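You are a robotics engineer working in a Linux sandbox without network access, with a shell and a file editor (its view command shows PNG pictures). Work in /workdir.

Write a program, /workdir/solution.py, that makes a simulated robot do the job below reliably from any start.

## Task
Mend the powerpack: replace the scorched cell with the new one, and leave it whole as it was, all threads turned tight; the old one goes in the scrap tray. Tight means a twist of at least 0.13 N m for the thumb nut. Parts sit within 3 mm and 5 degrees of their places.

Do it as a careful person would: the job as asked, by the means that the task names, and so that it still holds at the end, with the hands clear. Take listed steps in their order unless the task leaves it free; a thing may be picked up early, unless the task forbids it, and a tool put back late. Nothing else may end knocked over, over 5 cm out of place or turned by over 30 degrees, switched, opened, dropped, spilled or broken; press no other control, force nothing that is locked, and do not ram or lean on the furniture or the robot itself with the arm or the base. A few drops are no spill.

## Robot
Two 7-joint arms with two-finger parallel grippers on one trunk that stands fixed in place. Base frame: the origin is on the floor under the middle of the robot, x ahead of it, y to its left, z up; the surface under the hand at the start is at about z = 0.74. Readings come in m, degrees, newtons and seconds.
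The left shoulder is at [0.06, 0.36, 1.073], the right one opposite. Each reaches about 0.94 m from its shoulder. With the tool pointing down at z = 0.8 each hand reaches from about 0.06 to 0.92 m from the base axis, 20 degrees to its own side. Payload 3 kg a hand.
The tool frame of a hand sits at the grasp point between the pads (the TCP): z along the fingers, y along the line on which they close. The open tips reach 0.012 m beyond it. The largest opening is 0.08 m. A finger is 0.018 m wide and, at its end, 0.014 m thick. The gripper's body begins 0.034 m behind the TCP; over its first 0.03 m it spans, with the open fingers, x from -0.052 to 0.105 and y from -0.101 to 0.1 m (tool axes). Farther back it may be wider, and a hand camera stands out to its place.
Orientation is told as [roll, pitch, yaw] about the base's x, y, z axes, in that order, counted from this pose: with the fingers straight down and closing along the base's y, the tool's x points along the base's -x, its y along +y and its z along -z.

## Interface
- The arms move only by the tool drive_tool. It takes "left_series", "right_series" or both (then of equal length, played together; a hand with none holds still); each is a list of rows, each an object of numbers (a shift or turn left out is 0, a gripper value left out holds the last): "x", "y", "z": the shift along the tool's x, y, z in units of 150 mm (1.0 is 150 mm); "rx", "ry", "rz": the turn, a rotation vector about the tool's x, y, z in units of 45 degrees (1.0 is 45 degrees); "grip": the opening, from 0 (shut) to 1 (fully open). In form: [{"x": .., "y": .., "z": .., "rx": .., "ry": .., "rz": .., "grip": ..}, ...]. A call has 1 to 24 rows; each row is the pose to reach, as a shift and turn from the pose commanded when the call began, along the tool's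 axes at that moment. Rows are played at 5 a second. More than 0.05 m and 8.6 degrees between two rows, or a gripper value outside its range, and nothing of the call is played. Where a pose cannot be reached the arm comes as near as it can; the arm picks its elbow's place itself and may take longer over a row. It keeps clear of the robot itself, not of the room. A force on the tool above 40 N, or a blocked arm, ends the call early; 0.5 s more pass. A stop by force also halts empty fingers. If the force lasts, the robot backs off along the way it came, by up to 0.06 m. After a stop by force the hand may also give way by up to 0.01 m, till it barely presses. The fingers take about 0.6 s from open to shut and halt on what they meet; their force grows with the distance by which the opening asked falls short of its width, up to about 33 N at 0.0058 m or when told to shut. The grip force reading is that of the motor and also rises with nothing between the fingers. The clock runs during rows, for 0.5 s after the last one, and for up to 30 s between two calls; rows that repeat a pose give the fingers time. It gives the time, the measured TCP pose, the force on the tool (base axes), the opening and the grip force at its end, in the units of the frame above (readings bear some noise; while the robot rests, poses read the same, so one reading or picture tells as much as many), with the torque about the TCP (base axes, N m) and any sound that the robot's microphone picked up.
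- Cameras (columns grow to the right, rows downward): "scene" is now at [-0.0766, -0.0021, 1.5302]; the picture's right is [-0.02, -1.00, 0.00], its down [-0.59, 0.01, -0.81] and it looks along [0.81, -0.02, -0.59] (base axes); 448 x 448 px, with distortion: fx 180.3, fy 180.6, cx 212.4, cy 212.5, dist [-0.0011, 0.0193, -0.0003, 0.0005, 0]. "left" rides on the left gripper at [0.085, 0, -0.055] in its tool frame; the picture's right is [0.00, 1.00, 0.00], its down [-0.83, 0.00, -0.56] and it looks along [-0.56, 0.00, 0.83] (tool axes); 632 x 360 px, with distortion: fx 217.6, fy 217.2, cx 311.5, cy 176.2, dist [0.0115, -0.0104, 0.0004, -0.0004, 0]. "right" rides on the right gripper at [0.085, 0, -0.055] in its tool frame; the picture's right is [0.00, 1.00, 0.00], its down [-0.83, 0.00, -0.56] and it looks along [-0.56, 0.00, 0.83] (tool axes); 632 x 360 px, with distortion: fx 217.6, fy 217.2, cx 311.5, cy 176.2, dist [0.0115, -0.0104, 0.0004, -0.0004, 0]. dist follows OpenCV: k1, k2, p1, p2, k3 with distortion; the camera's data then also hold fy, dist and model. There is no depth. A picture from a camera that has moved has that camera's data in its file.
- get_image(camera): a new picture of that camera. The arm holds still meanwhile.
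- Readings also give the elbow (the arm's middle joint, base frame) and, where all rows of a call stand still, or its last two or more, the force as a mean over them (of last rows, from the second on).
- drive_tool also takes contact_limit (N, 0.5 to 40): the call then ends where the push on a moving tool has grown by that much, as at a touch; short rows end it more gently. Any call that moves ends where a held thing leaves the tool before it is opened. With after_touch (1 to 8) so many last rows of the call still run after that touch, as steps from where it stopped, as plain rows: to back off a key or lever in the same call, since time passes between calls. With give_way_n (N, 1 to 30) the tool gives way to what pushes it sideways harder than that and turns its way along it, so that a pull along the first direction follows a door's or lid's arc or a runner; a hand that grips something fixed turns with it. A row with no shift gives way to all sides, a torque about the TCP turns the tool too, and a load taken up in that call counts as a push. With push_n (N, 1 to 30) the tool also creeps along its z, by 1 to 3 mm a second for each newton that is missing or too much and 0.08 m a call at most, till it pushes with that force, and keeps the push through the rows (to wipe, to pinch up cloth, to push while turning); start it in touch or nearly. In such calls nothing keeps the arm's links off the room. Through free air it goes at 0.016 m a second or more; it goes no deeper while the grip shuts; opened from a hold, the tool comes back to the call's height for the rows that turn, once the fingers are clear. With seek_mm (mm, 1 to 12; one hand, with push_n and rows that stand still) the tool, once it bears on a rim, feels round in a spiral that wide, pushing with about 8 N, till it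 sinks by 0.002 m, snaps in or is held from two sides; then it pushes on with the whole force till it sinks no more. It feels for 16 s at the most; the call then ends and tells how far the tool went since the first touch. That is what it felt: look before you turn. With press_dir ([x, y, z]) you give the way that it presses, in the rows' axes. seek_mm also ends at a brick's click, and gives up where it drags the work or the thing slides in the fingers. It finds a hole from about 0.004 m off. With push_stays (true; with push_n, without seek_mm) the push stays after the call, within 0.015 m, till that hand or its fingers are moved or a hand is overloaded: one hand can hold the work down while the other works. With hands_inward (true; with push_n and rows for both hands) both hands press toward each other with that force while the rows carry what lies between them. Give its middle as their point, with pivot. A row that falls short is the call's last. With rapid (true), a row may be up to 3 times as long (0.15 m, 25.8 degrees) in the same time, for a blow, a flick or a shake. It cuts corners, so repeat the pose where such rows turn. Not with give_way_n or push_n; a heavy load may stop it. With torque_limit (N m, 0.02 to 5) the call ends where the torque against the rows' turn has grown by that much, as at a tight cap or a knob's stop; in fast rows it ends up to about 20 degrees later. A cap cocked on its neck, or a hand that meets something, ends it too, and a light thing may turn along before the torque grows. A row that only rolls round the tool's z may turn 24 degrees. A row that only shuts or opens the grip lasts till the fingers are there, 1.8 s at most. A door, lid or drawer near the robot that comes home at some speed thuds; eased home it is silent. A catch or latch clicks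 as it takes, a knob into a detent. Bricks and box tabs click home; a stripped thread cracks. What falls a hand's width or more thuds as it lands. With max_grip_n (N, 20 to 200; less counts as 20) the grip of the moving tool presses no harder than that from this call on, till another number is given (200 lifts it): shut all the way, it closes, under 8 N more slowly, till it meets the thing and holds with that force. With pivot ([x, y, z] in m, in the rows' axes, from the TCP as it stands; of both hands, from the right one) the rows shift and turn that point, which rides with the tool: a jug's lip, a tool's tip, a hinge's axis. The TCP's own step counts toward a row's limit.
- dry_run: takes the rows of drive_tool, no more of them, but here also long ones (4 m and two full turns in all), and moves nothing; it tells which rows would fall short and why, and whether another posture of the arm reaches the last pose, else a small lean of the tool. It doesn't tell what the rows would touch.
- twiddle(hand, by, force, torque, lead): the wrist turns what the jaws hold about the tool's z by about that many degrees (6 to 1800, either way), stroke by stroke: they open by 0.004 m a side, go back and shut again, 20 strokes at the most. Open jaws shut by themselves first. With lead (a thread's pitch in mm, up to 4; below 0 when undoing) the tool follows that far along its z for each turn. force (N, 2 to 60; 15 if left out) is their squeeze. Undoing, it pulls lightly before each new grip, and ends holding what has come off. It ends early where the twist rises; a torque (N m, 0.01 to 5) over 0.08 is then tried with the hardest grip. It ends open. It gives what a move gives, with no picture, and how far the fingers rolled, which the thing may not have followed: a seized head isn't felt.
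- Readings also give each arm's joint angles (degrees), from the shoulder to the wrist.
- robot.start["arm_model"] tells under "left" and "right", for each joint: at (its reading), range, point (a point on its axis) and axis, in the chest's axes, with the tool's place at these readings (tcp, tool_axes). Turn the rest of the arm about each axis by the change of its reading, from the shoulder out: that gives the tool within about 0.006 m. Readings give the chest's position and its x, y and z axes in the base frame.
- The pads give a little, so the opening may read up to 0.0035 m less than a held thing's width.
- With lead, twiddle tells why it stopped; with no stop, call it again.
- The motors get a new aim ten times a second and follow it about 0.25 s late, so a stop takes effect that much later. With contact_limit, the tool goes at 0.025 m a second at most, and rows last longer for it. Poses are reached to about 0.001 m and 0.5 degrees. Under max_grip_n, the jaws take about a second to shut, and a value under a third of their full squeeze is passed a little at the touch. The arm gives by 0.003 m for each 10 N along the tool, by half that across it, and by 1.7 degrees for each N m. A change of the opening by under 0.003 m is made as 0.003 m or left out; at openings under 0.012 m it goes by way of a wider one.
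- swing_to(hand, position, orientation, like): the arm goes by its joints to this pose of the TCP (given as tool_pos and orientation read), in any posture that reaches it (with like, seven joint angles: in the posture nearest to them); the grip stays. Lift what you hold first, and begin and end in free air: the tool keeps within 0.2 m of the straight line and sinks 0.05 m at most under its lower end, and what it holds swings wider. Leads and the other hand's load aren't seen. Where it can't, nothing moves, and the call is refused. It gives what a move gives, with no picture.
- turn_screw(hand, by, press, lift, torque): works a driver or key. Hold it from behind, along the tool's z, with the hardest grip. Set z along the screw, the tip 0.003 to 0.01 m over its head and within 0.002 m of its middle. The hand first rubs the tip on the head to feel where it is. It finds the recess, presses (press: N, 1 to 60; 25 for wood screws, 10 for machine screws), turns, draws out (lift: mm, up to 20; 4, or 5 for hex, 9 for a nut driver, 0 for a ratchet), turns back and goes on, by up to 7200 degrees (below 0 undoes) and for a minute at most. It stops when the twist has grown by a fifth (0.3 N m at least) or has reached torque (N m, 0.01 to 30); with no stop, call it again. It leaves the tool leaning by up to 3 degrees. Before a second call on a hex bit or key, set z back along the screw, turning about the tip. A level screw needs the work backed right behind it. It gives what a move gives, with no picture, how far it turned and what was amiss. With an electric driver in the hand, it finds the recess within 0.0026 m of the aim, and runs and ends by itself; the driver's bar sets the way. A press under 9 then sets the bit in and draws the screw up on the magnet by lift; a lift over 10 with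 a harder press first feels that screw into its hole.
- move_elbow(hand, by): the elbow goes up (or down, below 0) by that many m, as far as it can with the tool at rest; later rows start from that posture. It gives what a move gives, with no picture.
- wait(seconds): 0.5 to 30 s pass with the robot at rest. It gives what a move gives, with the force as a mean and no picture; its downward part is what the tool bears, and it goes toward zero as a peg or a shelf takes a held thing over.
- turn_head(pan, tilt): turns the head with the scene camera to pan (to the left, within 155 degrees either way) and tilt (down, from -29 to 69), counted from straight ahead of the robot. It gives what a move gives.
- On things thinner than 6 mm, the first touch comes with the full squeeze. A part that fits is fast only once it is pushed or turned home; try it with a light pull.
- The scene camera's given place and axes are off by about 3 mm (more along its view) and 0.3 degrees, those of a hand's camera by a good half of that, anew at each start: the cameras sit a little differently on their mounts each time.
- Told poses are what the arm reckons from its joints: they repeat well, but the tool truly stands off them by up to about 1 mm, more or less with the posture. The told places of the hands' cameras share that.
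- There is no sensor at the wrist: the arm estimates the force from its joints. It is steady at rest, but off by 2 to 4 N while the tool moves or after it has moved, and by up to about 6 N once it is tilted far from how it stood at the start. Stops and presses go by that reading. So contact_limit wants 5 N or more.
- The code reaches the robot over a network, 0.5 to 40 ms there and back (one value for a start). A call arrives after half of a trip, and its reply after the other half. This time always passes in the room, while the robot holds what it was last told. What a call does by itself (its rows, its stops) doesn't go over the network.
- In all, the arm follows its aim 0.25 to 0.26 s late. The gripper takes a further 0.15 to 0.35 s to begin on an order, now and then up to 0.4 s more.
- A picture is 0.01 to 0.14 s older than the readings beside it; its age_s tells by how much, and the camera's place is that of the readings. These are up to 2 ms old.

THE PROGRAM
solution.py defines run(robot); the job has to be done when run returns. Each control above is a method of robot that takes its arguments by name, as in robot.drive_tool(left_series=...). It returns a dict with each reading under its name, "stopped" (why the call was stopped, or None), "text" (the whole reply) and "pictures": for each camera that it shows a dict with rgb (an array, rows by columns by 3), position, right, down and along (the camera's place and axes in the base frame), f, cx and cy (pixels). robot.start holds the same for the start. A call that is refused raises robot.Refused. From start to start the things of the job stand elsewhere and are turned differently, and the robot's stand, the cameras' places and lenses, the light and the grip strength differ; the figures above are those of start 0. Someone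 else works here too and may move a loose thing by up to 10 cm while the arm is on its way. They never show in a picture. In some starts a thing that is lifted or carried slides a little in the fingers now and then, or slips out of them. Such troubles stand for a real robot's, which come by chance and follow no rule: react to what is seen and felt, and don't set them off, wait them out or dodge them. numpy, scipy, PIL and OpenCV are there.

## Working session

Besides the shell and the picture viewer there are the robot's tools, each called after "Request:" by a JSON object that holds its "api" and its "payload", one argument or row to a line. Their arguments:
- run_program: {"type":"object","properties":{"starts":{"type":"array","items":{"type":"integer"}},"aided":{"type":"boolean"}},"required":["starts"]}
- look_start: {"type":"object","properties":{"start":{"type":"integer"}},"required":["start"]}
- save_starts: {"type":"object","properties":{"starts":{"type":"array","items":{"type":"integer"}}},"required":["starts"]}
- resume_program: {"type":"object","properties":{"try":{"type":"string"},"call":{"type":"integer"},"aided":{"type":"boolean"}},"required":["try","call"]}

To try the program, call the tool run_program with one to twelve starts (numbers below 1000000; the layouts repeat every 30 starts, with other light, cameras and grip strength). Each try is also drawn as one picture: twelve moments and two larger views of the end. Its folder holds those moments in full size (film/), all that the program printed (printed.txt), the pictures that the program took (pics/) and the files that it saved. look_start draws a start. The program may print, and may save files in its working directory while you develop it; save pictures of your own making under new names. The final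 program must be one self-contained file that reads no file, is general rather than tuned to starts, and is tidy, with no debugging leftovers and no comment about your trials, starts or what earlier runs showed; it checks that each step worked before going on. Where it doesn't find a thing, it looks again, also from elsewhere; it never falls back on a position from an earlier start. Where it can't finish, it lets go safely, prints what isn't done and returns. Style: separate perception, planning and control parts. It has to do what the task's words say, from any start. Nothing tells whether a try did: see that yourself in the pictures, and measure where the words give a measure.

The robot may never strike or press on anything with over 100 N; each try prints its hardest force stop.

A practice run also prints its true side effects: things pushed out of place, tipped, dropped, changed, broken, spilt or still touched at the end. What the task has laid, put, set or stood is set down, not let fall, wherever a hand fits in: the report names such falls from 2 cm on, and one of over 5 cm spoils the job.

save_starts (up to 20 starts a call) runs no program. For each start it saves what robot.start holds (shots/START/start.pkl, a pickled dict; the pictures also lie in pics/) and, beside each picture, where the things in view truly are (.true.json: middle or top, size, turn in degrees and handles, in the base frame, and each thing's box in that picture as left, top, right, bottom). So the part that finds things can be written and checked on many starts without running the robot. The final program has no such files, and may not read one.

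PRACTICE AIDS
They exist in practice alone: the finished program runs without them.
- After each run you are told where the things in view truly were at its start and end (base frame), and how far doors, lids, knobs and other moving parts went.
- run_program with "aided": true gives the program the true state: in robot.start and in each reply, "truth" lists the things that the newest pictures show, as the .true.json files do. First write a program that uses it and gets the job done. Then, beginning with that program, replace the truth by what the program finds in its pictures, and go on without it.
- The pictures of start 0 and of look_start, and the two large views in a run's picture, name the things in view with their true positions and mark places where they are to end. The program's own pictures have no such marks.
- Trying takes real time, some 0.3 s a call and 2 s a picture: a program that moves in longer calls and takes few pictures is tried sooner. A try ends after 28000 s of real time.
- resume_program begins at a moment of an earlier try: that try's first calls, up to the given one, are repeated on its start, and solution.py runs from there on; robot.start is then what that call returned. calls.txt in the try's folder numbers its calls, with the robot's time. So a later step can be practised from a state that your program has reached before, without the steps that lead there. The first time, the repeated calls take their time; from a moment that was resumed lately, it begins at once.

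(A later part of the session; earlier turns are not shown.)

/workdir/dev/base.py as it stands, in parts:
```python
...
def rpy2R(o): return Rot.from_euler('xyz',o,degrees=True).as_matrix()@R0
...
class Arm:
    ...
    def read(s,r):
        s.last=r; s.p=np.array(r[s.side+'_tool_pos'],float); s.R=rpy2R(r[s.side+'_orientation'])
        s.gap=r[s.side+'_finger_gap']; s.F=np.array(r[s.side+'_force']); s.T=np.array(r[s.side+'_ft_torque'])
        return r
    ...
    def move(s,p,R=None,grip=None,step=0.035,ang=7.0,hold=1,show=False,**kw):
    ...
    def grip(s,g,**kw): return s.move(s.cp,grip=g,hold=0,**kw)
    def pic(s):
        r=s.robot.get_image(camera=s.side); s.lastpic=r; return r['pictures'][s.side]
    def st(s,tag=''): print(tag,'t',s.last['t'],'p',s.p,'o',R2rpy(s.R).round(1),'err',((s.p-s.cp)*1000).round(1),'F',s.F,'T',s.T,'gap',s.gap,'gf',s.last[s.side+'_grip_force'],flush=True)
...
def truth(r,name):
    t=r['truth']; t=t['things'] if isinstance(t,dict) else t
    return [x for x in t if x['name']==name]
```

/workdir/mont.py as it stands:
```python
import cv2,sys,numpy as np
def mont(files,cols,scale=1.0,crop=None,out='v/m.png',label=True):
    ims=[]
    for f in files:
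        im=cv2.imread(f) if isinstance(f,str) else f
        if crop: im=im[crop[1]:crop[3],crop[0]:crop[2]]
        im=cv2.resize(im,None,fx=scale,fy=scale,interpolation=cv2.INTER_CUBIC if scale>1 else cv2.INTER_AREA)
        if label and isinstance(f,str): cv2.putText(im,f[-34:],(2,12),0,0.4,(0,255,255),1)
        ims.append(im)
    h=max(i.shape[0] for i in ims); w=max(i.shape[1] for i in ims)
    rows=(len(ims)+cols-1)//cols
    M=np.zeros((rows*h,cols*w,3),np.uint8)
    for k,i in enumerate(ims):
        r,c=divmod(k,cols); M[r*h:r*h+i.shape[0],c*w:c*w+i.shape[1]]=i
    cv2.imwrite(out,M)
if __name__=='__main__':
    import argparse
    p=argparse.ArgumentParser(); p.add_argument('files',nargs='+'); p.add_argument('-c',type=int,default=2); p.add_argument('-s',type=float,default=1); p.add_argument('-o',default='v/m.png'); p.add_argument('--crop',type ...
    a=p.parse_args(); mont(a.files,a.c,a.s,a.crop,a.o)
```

```bash
cd /workdir; d=$(ls -d runs/* | tail -1); grep -v -E "^(left_|chest|head|right_elbow)" $d/printed.txt
```

```text
 t 5.5 p [ 0.5633 -0.108   0.9496] o [ 0.3 -0.2 90. ] err [ 0.3 -0.  -0.4] F [-1.1  0.9  0.6] T [-0.18 -0.17  0.2 ] gap 0.08 gf 0.0
t: 5.5
right_tool_pos: [0.5633, -0.108, 0.9496]
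right_orientation: [0.3, -0.2, 90.0]
right_force: [-1.1, 0.9, 0.6]
right_ft_torque: [-0.18, -0.17, 0.2]
right_finger_gap: 0.08
right_grip_force: 0.0
right_joint angles: [14.9, 11.6, 11.8, 123.0, -2.9, 45.8, -61.4]
right joints allow a turn about the tool's z of: [180.0, -150.0]
 t 6.7 p [ 0.5622 -0.1082  0.8798] o [ 0.   0.  89.9] err [-0.8 -0.2 -0.2] F [-0.9  0.2 -0.4] T [-0.04 -0.05  0.18] gap 0.04 gf 0.1
 t 9.0 p [ 0.5628 -0.1079  0.8432] o [ 0.   0.  89.9] err [-0.2  0.1 -0.3] F [-0.9  1.1  0.1] T [-0.23 -0.07  0.16] gap 0.04 gf 0.1
[([0.563, 0.018, 0.836], -90.0), ([0.563, -0.108, 0.836], -90.0)]
t: 44.9
right_tool_pos: [0.5631, -0.1083, 0.8439]
right_orientation: [0.1, 0.2, 90.0]
right_force: [-1.1, 0.2, 0.3]
right_mean force: [-1.18, 0.22, 0.39]
right_ft_torque: [-0.21, -0.28, 0.15]
right_finger_gap: 0.0322
right_grip_force: 0.0
right_joint angles: [11.0, 24.0, 15.1, 124.3, -11.4, 33.1, -55.5]
fingers rolled: -360.0
strokes: 4
 t 44.9 p [ 0.5631 -0.1083  0.8439] o [ 0.1  0.2 90. ] err [ 0.1 -0.3  0.4] F [-1.1  0.2  0.3] T [-0.21 -0.28  0.15] gap 0.0322 gf 0.0
[([0.563, 0.018, 0.836], -90.0), ([0.563, -0.108, 0.837], -89.0)] [{'name': 'contact lid', 'centre': [0.563, -0.045, 0.823], 'size': [0.156, 0.044, 0.015], 'yaw': -90.0, 'tilt': 0, 'foot_top_z': [0.815, 0.83]}]
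t: 80.9
right_tool_pos: [0.5629, -0.1083, 0.8448]
right_orientation: [0.3, 0.1, 90.3]
right_force: [-1.3, -0.1, -1.3]
right_mean force: [-1.26, -0.03, -1.18]
right_ft_torque: [-0.16, -0.07, -0.1]
right_finger_gap: 0.0322
right_grip_force: 0.1
right_joint angles: [7.6, 24.3, 18.5, 124.2, -13.6, 33.7, -54.4]
fingers rolled: -360.0
strokes: 4
 t 80.9 p [ 0.5629 -0.1083  0.8448] o [ 0.3  0.1 90.3] err [-0.1 -0.3  1.3] F [-1.3 -0.1 -1.3] T [-0.16 -0.07 -0.1 ] gap 0.0322 gf 0.1
[([0.563, 0.018, 0.836], -90.0), ([0.563, -0.108, 0.838], -89.0)] [{'name': 'contact lid', 'centre': [0.563, -0.045, 0.823], 'size': [0.156, 0.044, 0.015], 'yaw': -90.0, 'tilt': 0, 'foot_top_z': [0.815, 0.83]}]
t: 116.4
right_tool_pos: [0.5618, -0.1087, 0.8462]
right_orientation: [0.4, 0.0, 90.5]
right_force: [-1.0, -0.2, -0.3]
right_mean force: [-1.08, -0.22, -0.34]
right_ft_torque: [0.11, -0.1, 0.19]
right_finger_gap: 0.0322
right_grip_force: 0.1
right_joint angles: [5.6, 24.3, 20.4, 124.3, -14.6, 34.0, -53.9]
fingers rolled: -360.0
strokes: 4
 t 116.4 p [ 0.5618 -0.1087  0.8462] o [ 0.4  0.  90.5] err [-1.2 -0.7  2.7] F [-1.  -0.2 -0.3] T [ 0.11 -0.1   0.19] gap 0.0322 gf 0.1
[([0.563, 0.017, 0.836], -90.0), ([0.562, -0.109, 0.839], -89.0)] [{'name': 'contact lid', 'centre': [0.562, -0.045, 0.823], 'size': [0.156, 0.044, 0.015], 'yaw': -90.0, 'tilt': 0, 'foot_top_z': [0.815, 0.83]}]
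t: 152.2
right_tool_pos: [0.5614, -0.1088, 0.8478]
right_orientation: [0.8, 0.0, 90.9]
right_force: [0.4, -0.2, -0.6]
right_mean force: [0.38, -0.23, -0.55]
right_ft_torque: [0.08, 0.05, 0.11]
right_finger_gap: 0.0322
right_grip_force: 0.1
right_joint angles: [4.1, 24.3, 21.9, 124.2, -15.0, 34.7, -54.1]
fingers rolled: -360.0
strokes: 4
 t 152.2 p [ 0.5614 -0.1088  0.8478] o [ 0.8  0.  90.9] err [-1.6 -0.8  4.3] F [ 0.4 -0.2 -0.6] T [0.08 0.05 0.11] gap 0.0322 gf 0.1
[([0.562, 0.017, 0.836], -91.0), ([0.561, -0.109, 0.839], -89.0)] [{'name': 'contact lid', 'centre': [0.562, -0.046, 0.823], 'size': [0.156, 0.044, 0.015], 'yaw': -91.0, 'tilt': 0, 'foot_top_z': [0.815, 0.83]}]
```

```bash
cd /workdir; d=$(ls -d runs/* | tail -1); cat $d/calls.txt;  python3 mont.py $(ls $d/pics/*right.png | tail -7 | sed -n '1p;2p;3p;7p') -c 2 -s 1.5 -o v/a.png; ls $d/film; ls -l --time-style=full-iso $d $d/pics | head -40
```

```text
1 2.2 s drive_tool
2 5.5 s drive_tool
3 5.5 s get_image
4 6.7 s drive_tool
5 6.7 s get_image
6 9.0 s drive_tool
7 9.0 s get_image
8 44.9 s twiddle
9 44.9 s get_image
10 80.9 s twiddle
11 80.9 s get_image
12 116.4 s twiddle
13 116.4 s get_image
14 152.2 s twiddle
15 152.2 s get_image
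00_0s.png
01_6s.png
02_6s.png
03_45s.png
04_45s.png
05_81s.png
06_81s.png
07_116s.png
08_116s.png
09_152s.png
10_152s.png
11_152s.png
runs/006_start1:
total 984
-rw-r--r-- 1 agent agent    284 1970-01-01 00:00:00.000000000 +0000 calls.txt
drwxr-xr-x 2 agent agent   4096 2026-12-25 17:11:00.960228959 +0000 film
-rw-r--r-- 1 agent agent 979721 1970-01-01 00:00:00.000000000 +0000 film.png
drwxr-xr-x 2 agent agent   4096 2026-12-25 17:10:51.037365878 +0000 pics
-rw-r--r-- 1 agent agent   5960 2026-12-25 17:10:51.048229404 +0000 printed.txt
-rw-r--r-- 1 agent agent   3045 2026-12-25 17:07:36.950786758 +0000 solution.py

runs/006_start1/pics:
total 3188
-rw-r--r-- 1 agent agent    274 1970-01-01 00:00:00.000000000 +0000 000_left.json
-rw-r--r-- 1 agent agent 316422 1970-01-01 00:00:00.000000000 +0000 000_left.png
-rw-r--r-- 1 agent agent    273 1970-01-01 00:00:00.000000000 +0000 000_right.json
-rw-r--r-- 1 agent agent 329690 1970-01-01 00:00:00.000000000 +0000 000_right.png
-rw-r--r-- 1 agent agent    278 1970-01-01 00:00:00.000000000 +0000 000_scene.json
-rw-r--r-- 1 agent agent 297871 1970-01-01 00:00:00.000000000 +0000 000_scene.png
-rw-r--r-- 1 agent agent    276 1970-01-01 00:00:00.000000000 +0000 004_right.json
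-rw-r--r-- 1 agent agent 334684 1970-01-01 00:00:00.000000000 +0000 004_right.png
-rw-r--r-- 1 agent agent    276 1970-01-01 00:00:00.000000000 +0000 006_right.json
-rw-r--r-- 1 agent agent 324753 1970-01-01 00:00:00.000000000 +0000 006_right.png
-rw-r--r-- 1 agent agent    275 1970-01-01 00:00:00.000000000 +0000 008_right.json
-rw-r--r-- 1 agent agent 319136 1970-01-01 00:00:00.000000000 +0000 008_right.png
-rw-r--r-- 1 agent agent    275 1970-01-01 00:00:00.000000000 +0000 011_right.json
-rw-r--r-- 1 agent agent 320102 1970-01-01 00:00:00.000000000 +0000 011_right.png
-rw-r--r-- 1 agent agent    277 1970-01-01 00:00:00.000000000 +0000 014_right.json
-rw-r--r-- 1 agent agent 318759 1970-01-01 00:00:00.000000000 +0000 014_right.png
-rw-r--r-- 1 agent agent    281 1970-01-01 00:00:00.000000000 +0000 017_right.json
-rw-r--r-- 1 agent agent 319603 1970-01-01 00:00:00.000000000 +0000 017_right.png
-rw-r--r-- 1 agent agent    279 1970-01-01 00:00:00.000000000 +0000 020_right.json
-rw-r--r-- 1 agent agent 321104 1970-01-01 00:00:00.000000000 +0000 020_right.png
```

View /workdir/v/a.png

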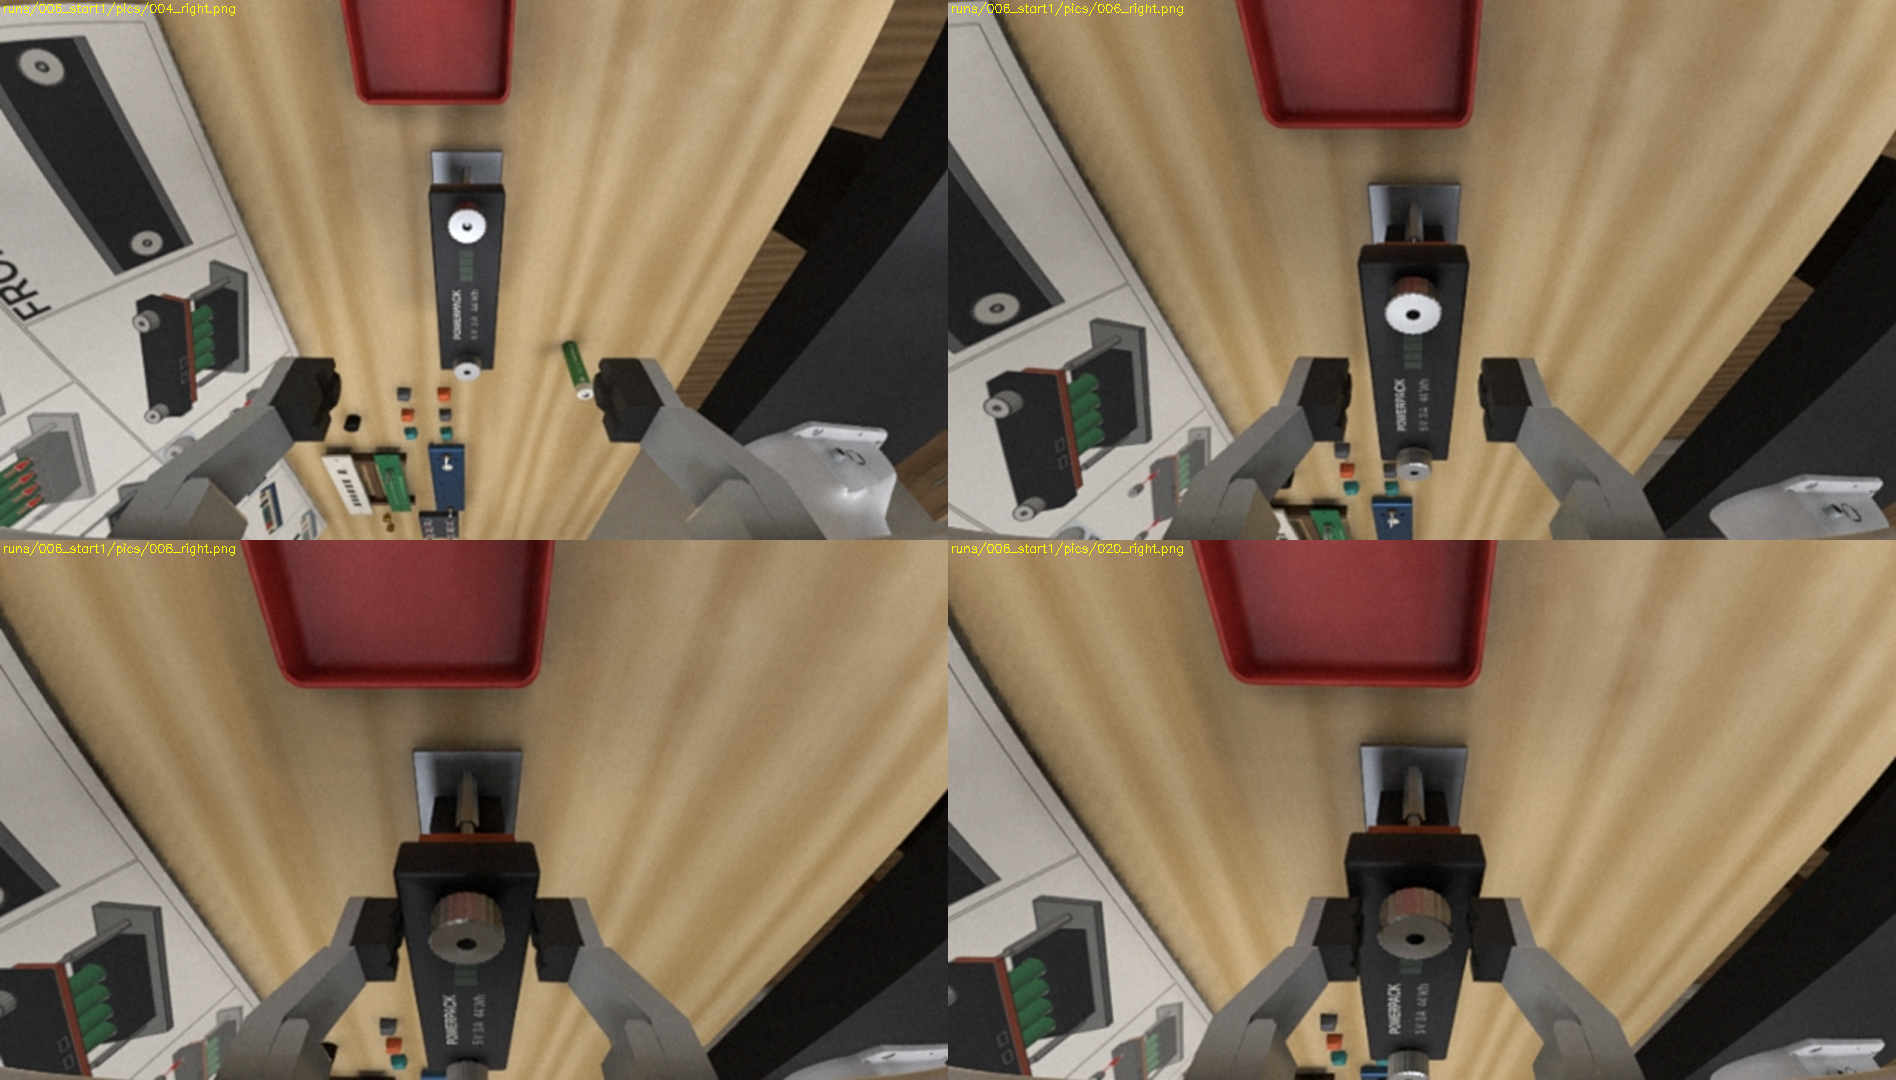

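View /workdir/runs/006_start1/film.png

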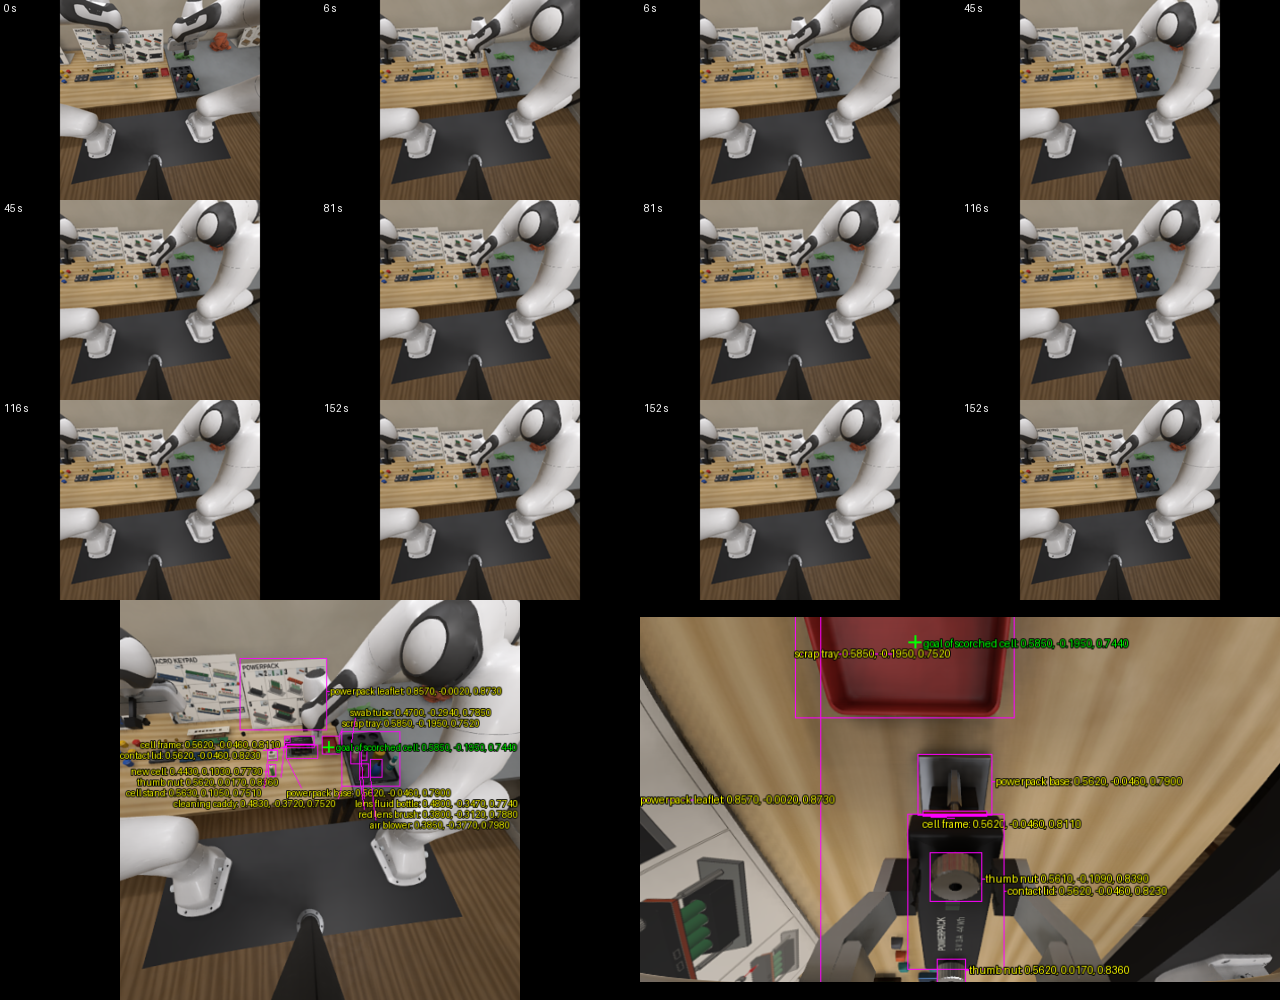

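```bash
cd /workdir; cat >> dev/base.py <<'E'
def roll(a,deg,grip=None,step=23.5,hold=1,pre=0,**kw):
    n=int(np.ceil(abs(deg)/step)); g={} if grip is None else dict(grip=grip/0.08)
    rows=[dict(g,rz=0.0)]*pre+[dict(g,rz=-deg*k/n/45) for k in range(1,n+1)]; rows+=[rows[-1]]*hold
    r=a.read(a.robot.drive_tool(**{a.side+'_series':rows},**kw))
    if r['stopped']: print('STOP',r['stopped']); a.cp=a.p.copy(); a.cR=a.R.copy()
    else: a.cR=a.cR@Rot.from_rotvec([0,0,-deg],degrees=True).as_matrix()
    return r
def tr(r,*names):
    print('   ',[(n[:9],x.get('centre'),x['yaw'],x.get('tilt')) for n in names for x in truth(r,n)])
def extra(r):
    print('   ',[l for l in r['text'].split('\n') if not l.startswith(('left_','right_','chest','head','t:'))])
E
cat > dev/e3.py <<'E'
def run(robot):
    a=Arm(robot,'right')
    a.cp=np.array([0.563,-0.108,0.8435]); a.cR=rpy2R([0,0,90])
    a.grip(0.03); a.st()
    tot=0
    roll(a,-135)
    for k in range(14):
        r=a.grip(0.0); a.st('shut'); 
        r=roll(a,270); tot+=270; a.st('turned %d'%tot); extra(r)
        p=a.cp.copy()
        a.move(p+[0,0,0.004]); a.st('  pull'); a.pic(); tr(a.lastpic,'thumb nut','contact lid')
        z=[x['centre'][2] for x in truth(a.lastpic,'contact lid')]
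        a.move(p+[0,0,0.0006])
        a.grip(0.03)
        roll(a,-270); a.st('back'); tr(a.last,'thumb nut')
E
cat dev/base.py dev/e3.py > solution.py
```

```text
(no output)
```

Request:
{"api": "resume_program", "payload": {
  "try": "006_start1",
  "call": 6,
  "aided": true
}}

```text
start 1: the program ran to its end; ended at 158 s after 100 calls; force stops 0; side effects: none; picture: runs/007_start1/film.png
truly, at the start (base frame, m): cell frame middle [0.563, -0.045, 0.81], turned -90.0 degrees; contact lid middle [0.563, -0.045, 0.822], turned -90.0 degrees; battery cell middle [0.563, -0.011, 0.781], turned -90.0 degrees; battery cell middle [0.563, -0.034, 0.781], turned -90.0 degrees; new cell middle [0.443, 0.103, 0.773], turned 100.0 degrees; battery cell middle [0.563, -0.079, 0.781], turned -90.0 degrees; thumb nut middle [0.563, 0.018, 0.836], turned -90.0 degrees; thumb nut middle [0.563, -0.108, 0.836], turned -90.0 degrees; scorched cell middle [0.563, -0.056, 0.781], turned -90.0 degrees; scrap tray top [0.585, -0.195, 0.744], turned -90.0 degrees; swab tube middle [0.47, -0.294, 0.785], turned -90.0 degrees; lens fluid bottle middle [0.48, -0.347, 0.774], turned -90.0 degrees; red lens brush middle [0.38, -0.312, 0.788], turned -90.0 degrees; air blower middle [0.385, -0.377, 0.798], turned -90.0 degrees; putty pot middle [0.475, -0.417, 0.769], turned -90.0 degrees; cleaning caddy middle [0.483, -0.372, 0.752], turned -90.0 degrees
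truly, at the end (base frame, m): cell frame middle [0.566, -0.045, 0.811], turned -93.0 degrees; contact lid middle [0.566, -0.045, 0.823], turned -93.0 degrees; battery cell middle [0.568, -0.012, 0.781], turned -93.0 degrees; battery cell middle [0.567, -0.034, 0.781], turned -94.0 degrees; new cell middle [0.443, 0.103, 0.773], turned 100.0 degrees; battery cell middle [0.564, -0.079, 0.781], turned -93.0 degrees; thumb nut middle [0.569, 0.018, 0.836], turned -93.0 degrees; thumb nut middle [0.563, -0.108, 0.841], turned -22.0 degrees; scorched cell middle [0.566, -0.057, 0.781], turned -93.0 degrees; scrap tray top [0.585, -0.195, 0.744], turned -90.0 degrees; powerpack base middle [0.566, -0.045, 0.79], turned -93.0 degrees; scrap tray middle [0.585, -0.195, 0.752], turned -90.0 degrees; swab tube middle [0.47, -0.294, 0.785], turned -90.0 degrees; cell stand middle [0.563, 0.105, 0.751], turned -90.0 degrees; lens fluid bottle middle [0.48, -0.347, 0.774], turned -90.0 degrees; red lens brush middle [0.38, -0.312, 0.788], turned -90.0 degrees
0.17] gap 0.0198 gf 44.7
    ["right joints allow a turn about the tool's z of: [350.0, -50.0]"]
  pull t 132.2 p [ 0.5623 -0.1081  0.854 ] o [   0.2    0.  -135.2] err [-0.7 -0.1 -0.1] F [ 0.1  0.6 -2.2] T [-0.12 -0.23  0.08] gap 0.0198 gf 45.4
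    [('thumb nut', [0.569, 0.018, 0.836], -93.0, 0), ('thumb nut', [0.562, -0.109, 0.845], 160.0, 0), ('contact l', [0.566, -0.045, 0.823], -93.0, 0)]
back t 137.3 p [ 0.5634 -0.1088  0.8507] o [  0.   -0.1 -45.3] err [ 0.4 -0.8 -0. ] F [ 0.   0.9 -0.2] T [-0.1   0.   -0.01] gap 0.0298 gf 0.1
    [('thumb nut', [0.569, 0.018, 0.836], -93.0, 0), ('thumb nut', [0.562, -0.109, 0.841], 160.0, 0)]
shut t 138.4 p [ 0.5631 -0.1087  0.8507] o [  0.    0.  -45.2] err [ 0.1 -0.7 -0. ] F [-1.2  0.7  0.1] T [-0.13 -0.01  0.  ] gap 0.0198 gf 44.6
turned 3510 t 141.6 p [ 0.5628 -0.1085  0.8512] o [ 1.00e-01 -1.00e-01 -1.35e+02] err [-0.2 -0.5  0.5] F [-1.4 -0.7  1.6] T [-0.08  0.03  0.13] gap 0.0198 gf 44.6
    ["right joints allow a turn about the tool's z of: [350.0, -50.0]"]
  pull t 142.5 p [ 0.5626 -0.1087  0.854 ] o [   0.2    0.  -135. ] err [-0.4 -0.7 -0.7] F [-1.  -0.5  0.2] T [ 0.03 -0.06  0.04] gap 0.0198 gf 45.1
    [('thumb nut', [0.569, 0.018, 0.836], -93.0, 0), ('thumb nut', [0.563, -0.108, 0.844], 69.0, 0), ('contact l', [0.566, -0.045, 0.823], -93.0, 0)]
back t 147.8 p [ 0.5626 -0.1078  0.8516] o [ -0.1  -0.1 -45.1] err [-0.4  0.2  0.3] F [-1.2 -0.7 -0.5] T [ 0.15 -0.33  0.04] gap 0.0298 gf 0.1
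    [('thumb nut', [0.569, 0.018, 0.836], -93.0, 0), ('thumb nut', [0.563, -0.108, 0.841], 69.0, 0)]
shut t 148.9 p [ 0.5627 -0.108   0.8516] o [ -0.1  -0.1 -45. ] err [-0.3  0.   0.3] F [-1.2 -0.6 -0.7] T [ 0.17 -0.36  0.05] gap 0.0198 gf 45.5
turned 3780 t 152.1 p [ 0.5632 -0.108   0.8514] o [ 0.000e+00 -1.000e-01 -1.351e+02] err [0.2 0.  0.1] F [-0.8  0.3  0.1] T [-0.14 -0.15  0.14] gap 0.0198 gf 45.2
    ["right joints allow a turn about the tool's z of: [350.0, -50.0]"]
  pull t 153.0 p [ 0.563  -0.1079  0.8549] o [ 1.000e-01 -1.000e-01 -1.352e+02] err [ 0.   0.1 -0.4] F [-1.4 -0.1 -1.1] T [-0.05 -0.13  0.04] gap 0.0198 gf 45.0
    [('thumb nut', [0.569, 0.018, 0.836], -93.0, 0), ('thumb nut', [0.563, -0.108, 0.845], -22.0, 0), ('contact l', [0.566, -0.045, 0.823], -93.0, 0)]
back t 158.3 p [ 0.563  -0.1084  0.8519] o [ -0.    0.2 -45.3] err [ 0.  -0.4 -0. ] F [-0.2 -0.2 -0.9] T [ 0.05 -0.11  0.12] gap 0.0298 gf 0.0
    [('thumb nut', [0.569, 0.018, 0.836], -93.0, 0), ('thumb nut', [0.563, -0.108, 0.841], -22.0, 0)]
```

```bash
cd /workdir; d=$(ls -d runs/* | tail -1); cat $d/printed.txt
```

```text
 t 9.9 p [ 0.563  -0.1081  0.8432] o [ 0.   0.  89.9] err [ 0.  -0.1 -0.3] F [-1.   1.1  0. ] T [-0.24 -0.08  0.15] gap 0.0301 gf 0.1
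shut t 13.0 p [ 0.5631 -0.108   0.8435] o [  0.2   0.1 -45.3] err [0.1 0.  0. ] F [-0.3  0.6 -1.3] T [ 0.02 -0.06  0.03] gap 0.0195 gf 44.8
turned 270 t 16.1 p [ 0.5624 -0.1077  0.844 ] o [ 2.000e-01  1.000e-01 -1.348e+02] err [-0.6  0.3  0.5] F [-0.9 -0.2  3.3] T [-0.29  0.01  0.03] gap 0.0195 gf 44.8
    ["right joints allow a turn about the tool's z of: [350.0, -50.0]"]
  pull t 17.1 p [ 0.5627 -0.1078  0.8459] o [ 4.00e-01 -1.00e-01 -1.35e+02] err [-0.3  0.2 -1.6] F [-0.5  2.2 -4.7] T [-0.34 -0.18 -0.09] gap 0.0195 gf 44.3
    [('thumb nut', [0.563, 0.018, 0.837], -90.0, 1), ('thumb nut', [0.563, -0.108, 0.838], -180.0, 1), ('contact l', [0.563, -0.045, 0.823], -90.0, 1)]
back t 22.2 p [ 0.5632 -0.1084  0.8442] o [  0.   -0.1 -45.4] err [ 0.2 -0.4  0.1] F [ 0.1  0.9 -1.1] T [-0.19  0.03  0.02] gap 0.0295 gf 0.0
    [('thumb nut', [0.563, 0.017, 0.836], -90.0, 0), ('thumb nut', [0.563, -0.109, 0.837], -180.0, 0)]
shut t 23.3 p [ 0.563  -0.1092  0.8441] o [  0.   -0.1 -44.8] err [ 0.  -1.2 -0. ] F [-0.5 -1.2 -0.7] T [-0.29  0.08  0.01] gap 0.0195 gf 45.1
turned 540 t 26.4 p [ 0.5625 -0.1081  0.8446] o [ 1.000e-01  0.000e+00 -1.349e+02] err [-0.5 -0.1  0.5] F [-1.2  0.9  1. ] T [-0.44 -0.05  0.05] gap 0.0195 gf 44.9
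    ["right joints allow a turn about the tool's z of: [350.0, -50.0]"]
  pull t 27.4 p [ 0.5629 -0.1083  0.8464] o [   0.3   -0.2 -135.1] err [-0.1 -0.3 -1.7] F [-0.6  2.2 -7. ] T [-0.48 -0.02 -0.05] gap 0.0195 gf 44.6
    [('thumb nut', [0.563, 0.018, 0.837], -90.0, 1), ('thumb nut', [0.563, -0.108, 0.839], 90.0, 1), ('contact l', [0.563, -0.045, 0.823], -90.0, 1)]
back t 32.7 p [ 0.5629 -0.1076  0.8445] o [ -0.1   0.  -45. ] err [-0.1  0.4 -0.2] F [-0.5  1.6 -0.5] T [-0.24 -0.15  0.06] gap 0.0295 gf 0.1
    [('thumb nut', [0.563, 0.016, 0.836], -90.0, 0), ('thumb nut', [0.564, -0.11, 0.837], 90.0, 0)]
shut t 34.0 p [ 0.5625 -0.1084  0.8445] o [  0.   -0.2 -45. ] err [-0.5 -0.4 -0.2] F [-0.8  0.1 -0.3] T [-0.3  -0.16  0.03] gap 0.0195 gf 45.3
turned 810 t 37.1 p [ 0.5626 -0.1071  0.8452] o [   0.     0.  -134.7] err [-0.4  0.9  0.5] F [-2.6  1.1  2.9] T [-0.01  0.06  0.17] gap 0.0195 gf 45.0
    ["right joints allow a turn about the tool's z of: [350.0, -50.0]"]
  pull t 38.1 p [ 0.5626 -0.1084  0.8469] o [   0.3   -0.2 -135.1] err [-0.4 -0.4 -1.8] F [-0.6 -0.9 -3.1] T [-0.22  0.08  0.12] gap 0.0195 gf 45.5
    [('thumb nut', [0.561, 0.016, 0.837], -90.0, 1), ('thumb nut', [0.561, -0.11, 0.84], -1.0, 1), ('contact l', [0.561, -0.047, 0.823], -90.0, 1)]
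back t 43.2 p [ 0.5629 -0.108   0.8454] o [ -0.    0.2 -45. ] err [-0.1  0.   0.1] F [-0.6  1.  -0.7] T [-0.24 -0.14  0.08] gap 0.0295 gf 0.1
    [('thumb nut', [0.56, 0.015, 0.836], -89.0, 0), ('thumb nut', [0.562, -0.111, 0.838], -1.0, 0)]
shut t 44.3 p [ 0.563  -0.1092  0.8453] o [  0.    0.1 -45. ] err [ 0.  -1.2 -0. ] F [-1.1 -1.5 -0.8] T [-0.34 -0.21  0.11] gap 0.0195 gf 44.9
turned 1080 t 47.5 p [ 0.5628 -0.1067  0.8458] o [-1.000e-01 -1.000e-01 -1.347e+02] err [-0.2  1.3  0.5] F [-3.2  2.3  2.3] T [-0.15 -0.38  0.05] gap 0.0195 gf 44.8
    ["right joints allow a turn about the tool's z of: [350.0, -50.0]"]
  pull t 48.4 p [ 0.5634 -0.1086  0.8475] o [   0.    -0.3 -135. ] err [ 0.4 -0.6 -1.8] F [-1.3  0.2 -4.7] T [-0.3  -0.23  0.06] gap 0.0195 gf 44.9
    [('thumb nut', [0.564, 0.016, 0.837], -91.0, 1), ('thumb nut', [0.562, -0.11, 0.84], -91.0, 1), ('contact l', [0.563, -0.047, 0.824], -91.0, 1)]
back t 53.7 p [ 0.5629 -0.108   0.8458] o [ -0.1   0.1 -45.2] err [-0.1  0.  -0.1] F [ 1.6  0.1 -0.7] T [-0.11  0.12  0.03] gap 0.0295 gf 0.1
    [('thumb nut', [0.563, 0.014, 0.836], -91.0, 0), ('thumb nut', [0.562, -0.112, 0.839], -91.0, 0)]
shut t 55.0 p [ 0.5628 -0.1089  0.8455] o [  0.    0.  -45.2] err [-0.2 -0.9 -0.4] F [ 1.2 -2.1  0. ] T [-0.03  0.11  0.  ] gap 0.0195 gf 44.9
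turned 1350 t 58.2 p [ 0.5621 -0.1066  0.8464] o [  -0.2    0.  -134.5] err [-0.9  1.4  0.5] F [-2.1  2.3 -0.4] T [-0.23 -0.09  0.12] gap 0.0195 gf 45.6
    ["right joints allow a turn about the tool's z of: [350.0, -50.0]"]
  pull t 59.1 p [ 0.5625 -0.1084  0.8485] o [ 2.000e-01 -1.000e-01 -1.349e+02] err [-0.5 -0.4 -1.4] F [ 0.5  0.9 -4.6] T [-0.51 -0.08  0.07] gap 0.0195 gf 44.7
    [('thumb nut', [0.562, 0.015, 0.837], -91.0, 1), ('thumb nut', [0.56, -0.111, 0.841], 179.0, 1), ('contact l', [0.561, -0.048, 0.824], -91.0, 1)]
back t 64.4 p [ 0.5627 -0.1083  0.8461] o [ -0.    0.1 -45.3] err [-0.3 -0.3 -0.4] F [ 0.4  1.5 -1. ] T [-0.13 -0.02  0.04] gap 0.0295 gf 0.0
    [('thumb nut', [0.561, 0.014, 0.836], -90.0, 0), ('thumb nut', [0.561, -0.112, 0.839], 170.0, 0)]
shut t 65.5 p [ 0.5627 -0.1099  0.8462] o [  0.    0.  -45.3] err [-0.3 -1.9 -0.3] F [-0.8 -1.9  0.3] T [-0.33 -0.14  0.  ] gap 0.0201 gf 44.9
turned 1620 t 68.7 p [ 0.5624 -0.1075  0.8465] o [ 1.000e-01 -1.000e-01 -1.351e+02] err [-0.6  0.5 -0. ] F [ 0.   3.4 -0.4] T [-0.24 -0.14  0.1 ] gap 0.0201 gf 45.1
    ["right joints allow a turn about the tool's z of: [350.0, -50.0]"]
  pull t 69.6 p [ 0.5628 -0.1084  0.8485] o [   0.3   -0.2 -135.1] err [-0.2 -0.4 -2. ] F [-0.3  1.2 -5.1] T [-0.22 -0.23 -0.05] gap 0.0201 gf 44.8
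    [('thumb nut', [0.563, 0.015, 0.837], -91.0, 1), ('thumb nut', [0.561, -0.11, 0.842], 77.0, 1), ('contact l', [0.562, -0.047, 0.824], -91.0, 1)]
back t 74.9 p [ 0.5631 -0.108   0.8472] o [  0.1   0.  -45.2] err [0.1 0.  0.1] F [ 0.3 -1.  -0.8] T [ 0.07 -0.15  0.05] gap 0.0301 gf 0.0
    [('thumb nut', [0.562, 0.014, 0.836], -91.0, 0), ('thumb nut', [0.561, -0.112, 0.84], 76.0, 0)]
shut t 76.0 p [ 0.5629 -0.1086  0.8471] o [  0.1   0.  -45.2] err [-0.1 -0.6 -0. ] F [-0.8 -2.5 -0.7] T [-0.12 -0.13  0.1 ] gap 0.0201 gf 44.8
turned 1890 t 79.2 p [ 0.5623 -0.1069  0.8476] o [ 1.000e-01  1.000e-01 -1.349e+02] err [-0.7  1.1  0.5] F [-2.3  2.6  0.3] T [-0.08 -0.22  0.16] gap 0.0201 gf 44.8
    ["right joints allow a turn about the tool's z of: [350.0, -50.0]"]
  pull t 80.1 p [ 0.5624 -0.1082  0.8491] o [ 3.000e-01 -1.000e-01 -1.349e+02] err [-0.6 -0.2 -2. ] F [-0.6  0.8 -5.2] T [-0.17 -0.2   0.16] gap 0.0201 gf 45.0
    [('thumb nut', [0.56, 0.015, 0.837], -90.0, 1), ('thumb nut', [0.56, -0.111, 0.842], -17.0, 1), ('contact l', [0.56, -0.048, 0.823], -90.0, 1)]
back t 85.4 p [ 0.5626 -0.1081  0.8474] o [  0.1   0.1 -45.1] err [-0.4 -0.1 -0.3] F [ 0.  -0.3  0.3] T [-0.11 -0.17 -0.01] gap 0.0301 gf 0.1
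    [('thumb nut', [0.56, 0.014, 0.836], -90.0, 0), ('thumb nut', [0.56, -0.112, 0.84], -22.0, 0)]
shut t 86.5 p [ 0.5623 -0.109   0.8477] o [  0.1   0.1 -45. ] err [-0.7 -1.  -0. ] F [-1.5 -2.4  1.2] T [-0.03 -0.1  -0.01] gap 0.0195 gf 45.3
turned 2160 t 89.7 p [ 0.5625 -0.1072  0.8477] o [ 1.000e-01 -2.000e-01 -1.349e+02] err [-0.5  0.8 -0. ] F [-2.1  1.7  0.5] T [-0.06 -0.1  -0.02] gap 0.0195 gf 45.7
    ["right joints allow a turn about the tool's z of: [350.0, -50.0]"]
  pull t 90.6 p [ 0.5624 -0.1084  0.8498] o [ 3.000e-01 -1.000e-01 -1.351e+02] err [-0.6 -0.4 -1.9] F [-0.8  0.8 -3.5] T [-0.38 -0.07  0.05] gap 0.0195 gf 44.5
    [('thumb nut', [0.566, 0.015, 0.837], -93.0, 1), ('thumb nut', [0.56, -0.111, 0.843], -121.0, 1), ('contact l', [0.563, -0.048, 0.824], -93.0, 1)]
back t 95.7 p [ 0.5628 -0.1086  0.848 ] o [ -0.1   0.1 -45.5] err [-0.2 -0.6 -0.3] F [-1.5 -2.5  0.6] T [ 0.06 -0.1   0.14] gap 0.0298 gf 1.1
    [('thumb nut', [0.566, 0.014, 0.836], -93.0, 0), ('thumb nut', [0.56, -0.112, 0.841], 166.0, 0)]
shut t 96.8 p [ 0.5628 -0.1089  0.848 ] o [ -0.2   0.1 -44.9] err [-0.2 -0.9 -0.3] F [-1.2 -2.1 -0.1] T [ 0.02 -0.06  0.13] gap 0.0201 gf 44.9
turned 2430 t 100.0 p [ 0.5626 -0.107   0.8484] o [ 0.00e+00  1.00e-01 -1.35e+02] err [-0.4  1.   0.1] F [ 0.5  2.  -0.9] T [-0.06 -0.2   0.19] gap 0.0201 gf 44.3
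    ["right joints allow a turn about the tool's z of: [350.0, -50.0]"]
  pull t 100.9 p [ 0.5625 -0.1077  0.8516] o [ 0.000e+00  1.000e-01 -1.352e+02] err [-0.5  0.3 -0.7] F [ 0.3  1.3 -2.4] T [ 0.04 -0.05  0.15] gap 0.0201 gf 45.0
    [('thumb nut', [0.569, 0.018, 0.836], -93.0, 0), ('thumb nut', [0.561, -0.109, 0.844], 75.0, 0), ('contact l', [0.565, -0.045, 0.823], -93.0, 0)]
back t 106.2 p [ 0.5628 -0.1079  0.8487] o [ -0.1   0.  -45.3] err [-0.2  0.1 -0.2] F [-1.2  0.7 -2.3] T [-0.16 -0.24  0.19] gap 0.0301 gf 0.1
    [('thumb nut', [0.569, 0.017, 0.836], -94.0, 0), ('thumb nut', [0.562, -0.109, 0.841], 75.0, 0)]
shut t 107.3 p [ 0.5626 -0.1083  0.8485] o [ -0.1   0.  -45.3] err [-0.4 -0.3 -0.4] F [-1.9  0.1 -2. ] T [-0.11 -0.15  0.17] gap 0.0201 gf 45.3
turned 2700 t 110.5 p [ 0.5628 -0.1082  0.8486] o [   0.3    0.  -134.9] err [-0.2 -0.2 -0.3] F [-0.8  1.2 -2.5] T [-0.25 -0.17  0.03] gap 0.0201 gf 45.4
    ["right joints allow a turn about the tool's z of: [350.0, -50.0]"]
  pull t 111.4 p [ 0.5625 -0.1084  0.853 ] o [   0.3    0.  -135. ] err [-0.5 -0.4  0.1] F [-1.   1.5 -2.8] T [-0.23 -0.16 -0.05] gap 0.0201 gf 45.2
    [('thumb nut', [0.569, 0.017, 0.836], -93.0, 0), ('thumb nut', [0.563, -0.108, 0.845], -18.0, 0), ('contact l', [0.566, -0.046, 0.823], -93.0, 0)]
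back t 116.7 p [ 0.5627 -0.1086  0.8489] o [  0.    0.2 -45.1] err [-0.3 -0.6 -0.6] F [-1.8  0.9 -0.7] T [-0.09 -0.21  0.05] gap 0.0301 gf 0.0
    [('thumb nut', [0.569, 0.017, 0.836], -93.0, 0), ('thumb nut', [0.563, -0.108, 0.841], -18.0, 0)]
shut t 117.8 p [ 0.5628 -0.1086  0.8489] o [ -0.    0.2 -45. ] err [-0.2 -0.6 -0.6] F [-1.8  1.  -0.7] T [-0.09 -0.22  0.06] gap 0.0201 gf 45.1
turned 2970 t 121.0 p [ 0.5627 -0.1083  0.8496] o [   0.     0.  -135.2] err [-0.3 -0.3  0.1] F [-0.7 -0.3 -1.9] T [-0.08 -0.07  0.06] gap 0.0201 gf 45.2
    ["right joints allow a turn about the tool's z of: [350.0, -50.0]"]
  pull t 121.9 p [ 0.5629 -0.1082  0.8531] o [ 0.000e+00 -1.000e-01 -1.351e+02] err [-0.1 -0.2 -0.4] F [-0.3  0.4 -2.2] T [-0.13 -0.07  0.07] gap 0.0201 gf 45.0
    [('thumb nut', [0.569, 0.017, 0.836], -93.0, 0), ('thumb nut', [0.563, -0.108, 0.845], -108.0, 0), ('contact l', [0.566, -0.046, 0.823], -93.0, 0)]
back t 127.0 p [ 0.563  -0.108   0.8504] o [  0.1   0.2 -45.3] err [0.  0.  0.3] F [-0.7  0.9 -0.5] T [-0.09 -0.13  0.12] gap 0.0301 gf 0.1
    [('thumb nut', [0.569, 0.017, 0.836], -93.0, 0), ('thumb nut', [0.563, -0.108, 0.841], -108.0, 0)]
shut t 128.1 p [ 0.5627 -0.108   0.8503] o [  0.1   0.2 -45.3] err [-0.3  0.   0.2] F [-2.1  0.3 -0.6] T [-0.16 -0.14  0.1 ] gap 0.0198 gf 45.2
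turned 3240 t 131.3 p [ 0.5625 -0.108   0.8504] o [   0.2    0.  -135.1] err [-0.5  0.   0.3] F [-0.1  1.7 -0.7] T [-0.25 -0.17  0.17] gap 0.0198 gf 44.7
    ["right joints allow a turn about the tool's z of: [350.0, -50.0]"]
  pull t 132.2 p [ 0.5623 -0.1081  0.854 ] o [   0.2    0.  -135.2] err [-0.7 -0.1 -0.1] F [ 0.1  0.6 -2.2] T [-0.12 -0.23  0.08] gap 0.0198 gf 45.4
    [('thumb nut', [0.569, 0.018, 0.836], -93.0, 0), ('thumb nut', [0.562, -0.109, 0.845], 160.0, 0), ('contact l', [0.566, -0.045, 0.823], -93.0, 0)]
back t 137.3 p [ 0.5634 -0.1088  0.8507] o [  0.   -0.1 -45.3] err [ 0.4 -0.8 -0. ] F [ 0.   0.9 -0.2] T [-0.1   0.   -0.01] gap 0.0298 gf 0.1
    [('thumb nut', [0.569, 0.018, 0.836], -93.0, 0), ('thumb nut', [0.562, -0.109, 0.841], 160.0, 0)]
shut t 138.4 p [ 0.5631 -0.1087  0.8507] o [  0.    0.  -45.2] err [ 0.1 -0.7 -0. ] F [-1.2  0.7  0.1] T [-0.13 -0.01  0.  ] gap 0.0198 gf 44.6
turned 3510 t 141.6 p [ 0.5628 -0.1085  0.8512] o [ 1.00e-01 -1.00e-01 -1.35e+02] err [-0.2 -0.5  0.5] F [-1.4 -0.7  1.6] T [-0.08  0.03  0.13] gap 0.0198 gf 44.6
    ["right joints allow a turn about the tool's z of: [350.0, -50.0]"]
  pull t 142.5 p [ 0.5626 -0.1087  0.854 ] o [   0.2    0.  -135. ] err [-0.4 -0.7 -0.7] F [-1.  -0.5  0.2] T [ 0.03 -0.06  0.04] gap 0.0198 gf 45.1
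    [('thumb nut', [0.569, 0.018, 0.836], -93.0, 0), ('thumb nut', [0.563, -0.108, 0.844], 69.0, 0), ('contact l', [0.566, -0.045, 0.823], -93.0, 0)]
back t 147.8 p [ 0.5626 -0.1078  0.8516] o [ -0.1  -0.1 -45.1] err [-0.4  0.2  0.3] F [-1.2 -0.7 -0.5] T [ 0.15 -0.33  0.04] gap 0.0298 gf 0.1
    [('thumb nut', [0.569, 0.018, 0.836], -93.0, 0), ('thumb nut', [0.563, -0.108, 0.841], 69.0, 0)]
shut t 148.9 p [ 0.5627 -0.108   0.8516] o [ -0.1  -0.1 -45. ] err [-0.3  0.   0.3] F [-1.2 -0.6 -0.7] T [ 0.17 -0.36  0.05] gap 0.0198 gf 45.5
turned 3780 t 152.1 p [ 0.5632 -0.108   0.8514] o [ 0.000e+00 -1.000e-01 -1.351e+02] err [0.2 0.  0.1] F [-0.8  0.3  0.1] T [-0.14 -0.15  0.14] gap 0.0198 gf 45.2
    ["right joints allow a turn about the tool's z of: [350.0, -50.0]"]
  pull t 153.0 p [ 0.563  -0.1079  0.8549] o [ 1.000e-01 -1.000e-01 -1.352e+02] err [ 0.   0.1 -0.4] F [-1.4 -0.1 -1.1] T [-0.05 -0.13  0.04] gap 0.0198 gf 45.0
    [('thumb nut', [0.569, 0.018, 0.836], -93.0, 0), ('thumb nut', [0.563, -0.108, 0.845], -22.0, 0), ('contact l', [0.566, -0.045, 0.823], -93.0, 0)]
back t 158.3 p [ 0.563  -0.1084  0.8519] o [ -0.    0.2 -45.3] err [ 0.  -0.4 -0. ] F [-0.2 -0.2 -0.9] T [ 0.05 -0.11  0.12] gap 0.0298 gf 0.0
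    [('thumb nut', [0.569, 0.018, 0.836], -93.0, 0), ('thumb nut', [0.563, -0.108, 0.841], -22.0, 0)]
```

```bash
cd /workdir; sed -i "1a np.set_printoptions(suppress=True,linewidth=200)" dev/base.py; cat > dev/e4.py <<'E'
Y=rpy2R([0,0,90])
def undo(a,xy,park,y0,span,n):
    a.move([*xy,0.88],Y,grip=0.04); a.pic()
    a.move([*xy,0.8435],Y,grip=0.03,step=0.01); a.pic()
    roll(a,y0-90)
    for k in range(n):
        a.grip(0.0); r=roll(a,span); a.st('turned'); 
        if k==n-1: break
        a.move(a.cp+[0,0,min(0.005,(k+1)*span/360*0.0008)-min(0.005,k*span/360*0.0008)],grip=0.03,hold=0)
        roll(a,-span)
        if k%3==2: a.pic(); tr(a.lastpic,'thumb nut')
    a.move(a.cp+[0,0,0.02],step=0.005); a.st('lifted'); a.pic(); tr(a.lastpic,'thumb nut')
    roll(a,90-y0-span); a.pic(); tr(a.lastpic,'thumb nut')
    a.move([*park,a.cp[2]]); a.move([*park,0.765]); a.move([*park,0.745],contact_limit=5,step=0.005); a.st('down'); extra(a.last); a.pic()
    a.grip(0.04); a.st(); a.move([*park,0.79]); a.pic(); tr(a.lastpic,'thumb nut'); a.move([*park,0.89])
def run(robot):
    a=Arm(robot,'right'); b=Arm(robot,'left')
    b.move([0.45,0.40,1.08])
    a.move([0.563,-0.108,0.95],Y)
    undo(a,(0.563,-0.108),(0.47,-0.14),0,180,14)
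    a.move([0.563,0.018,0.89]); a.pic(); 
    xy=max(truth(a.lastpic,'thumb nut'),key=lambda x:x['centre'][1])['centre'][:2]
    undo(a,xy,(0.41,-0.14),-45,270,10)
    a.move([0.563,-0.045,0.89],grip=0.07); a.pic(); tr(a.lastpic,'contact lid','powerpack base')
E
cat dev/base.py dev/e4.py > solution.py
```

```text
(no output)
```

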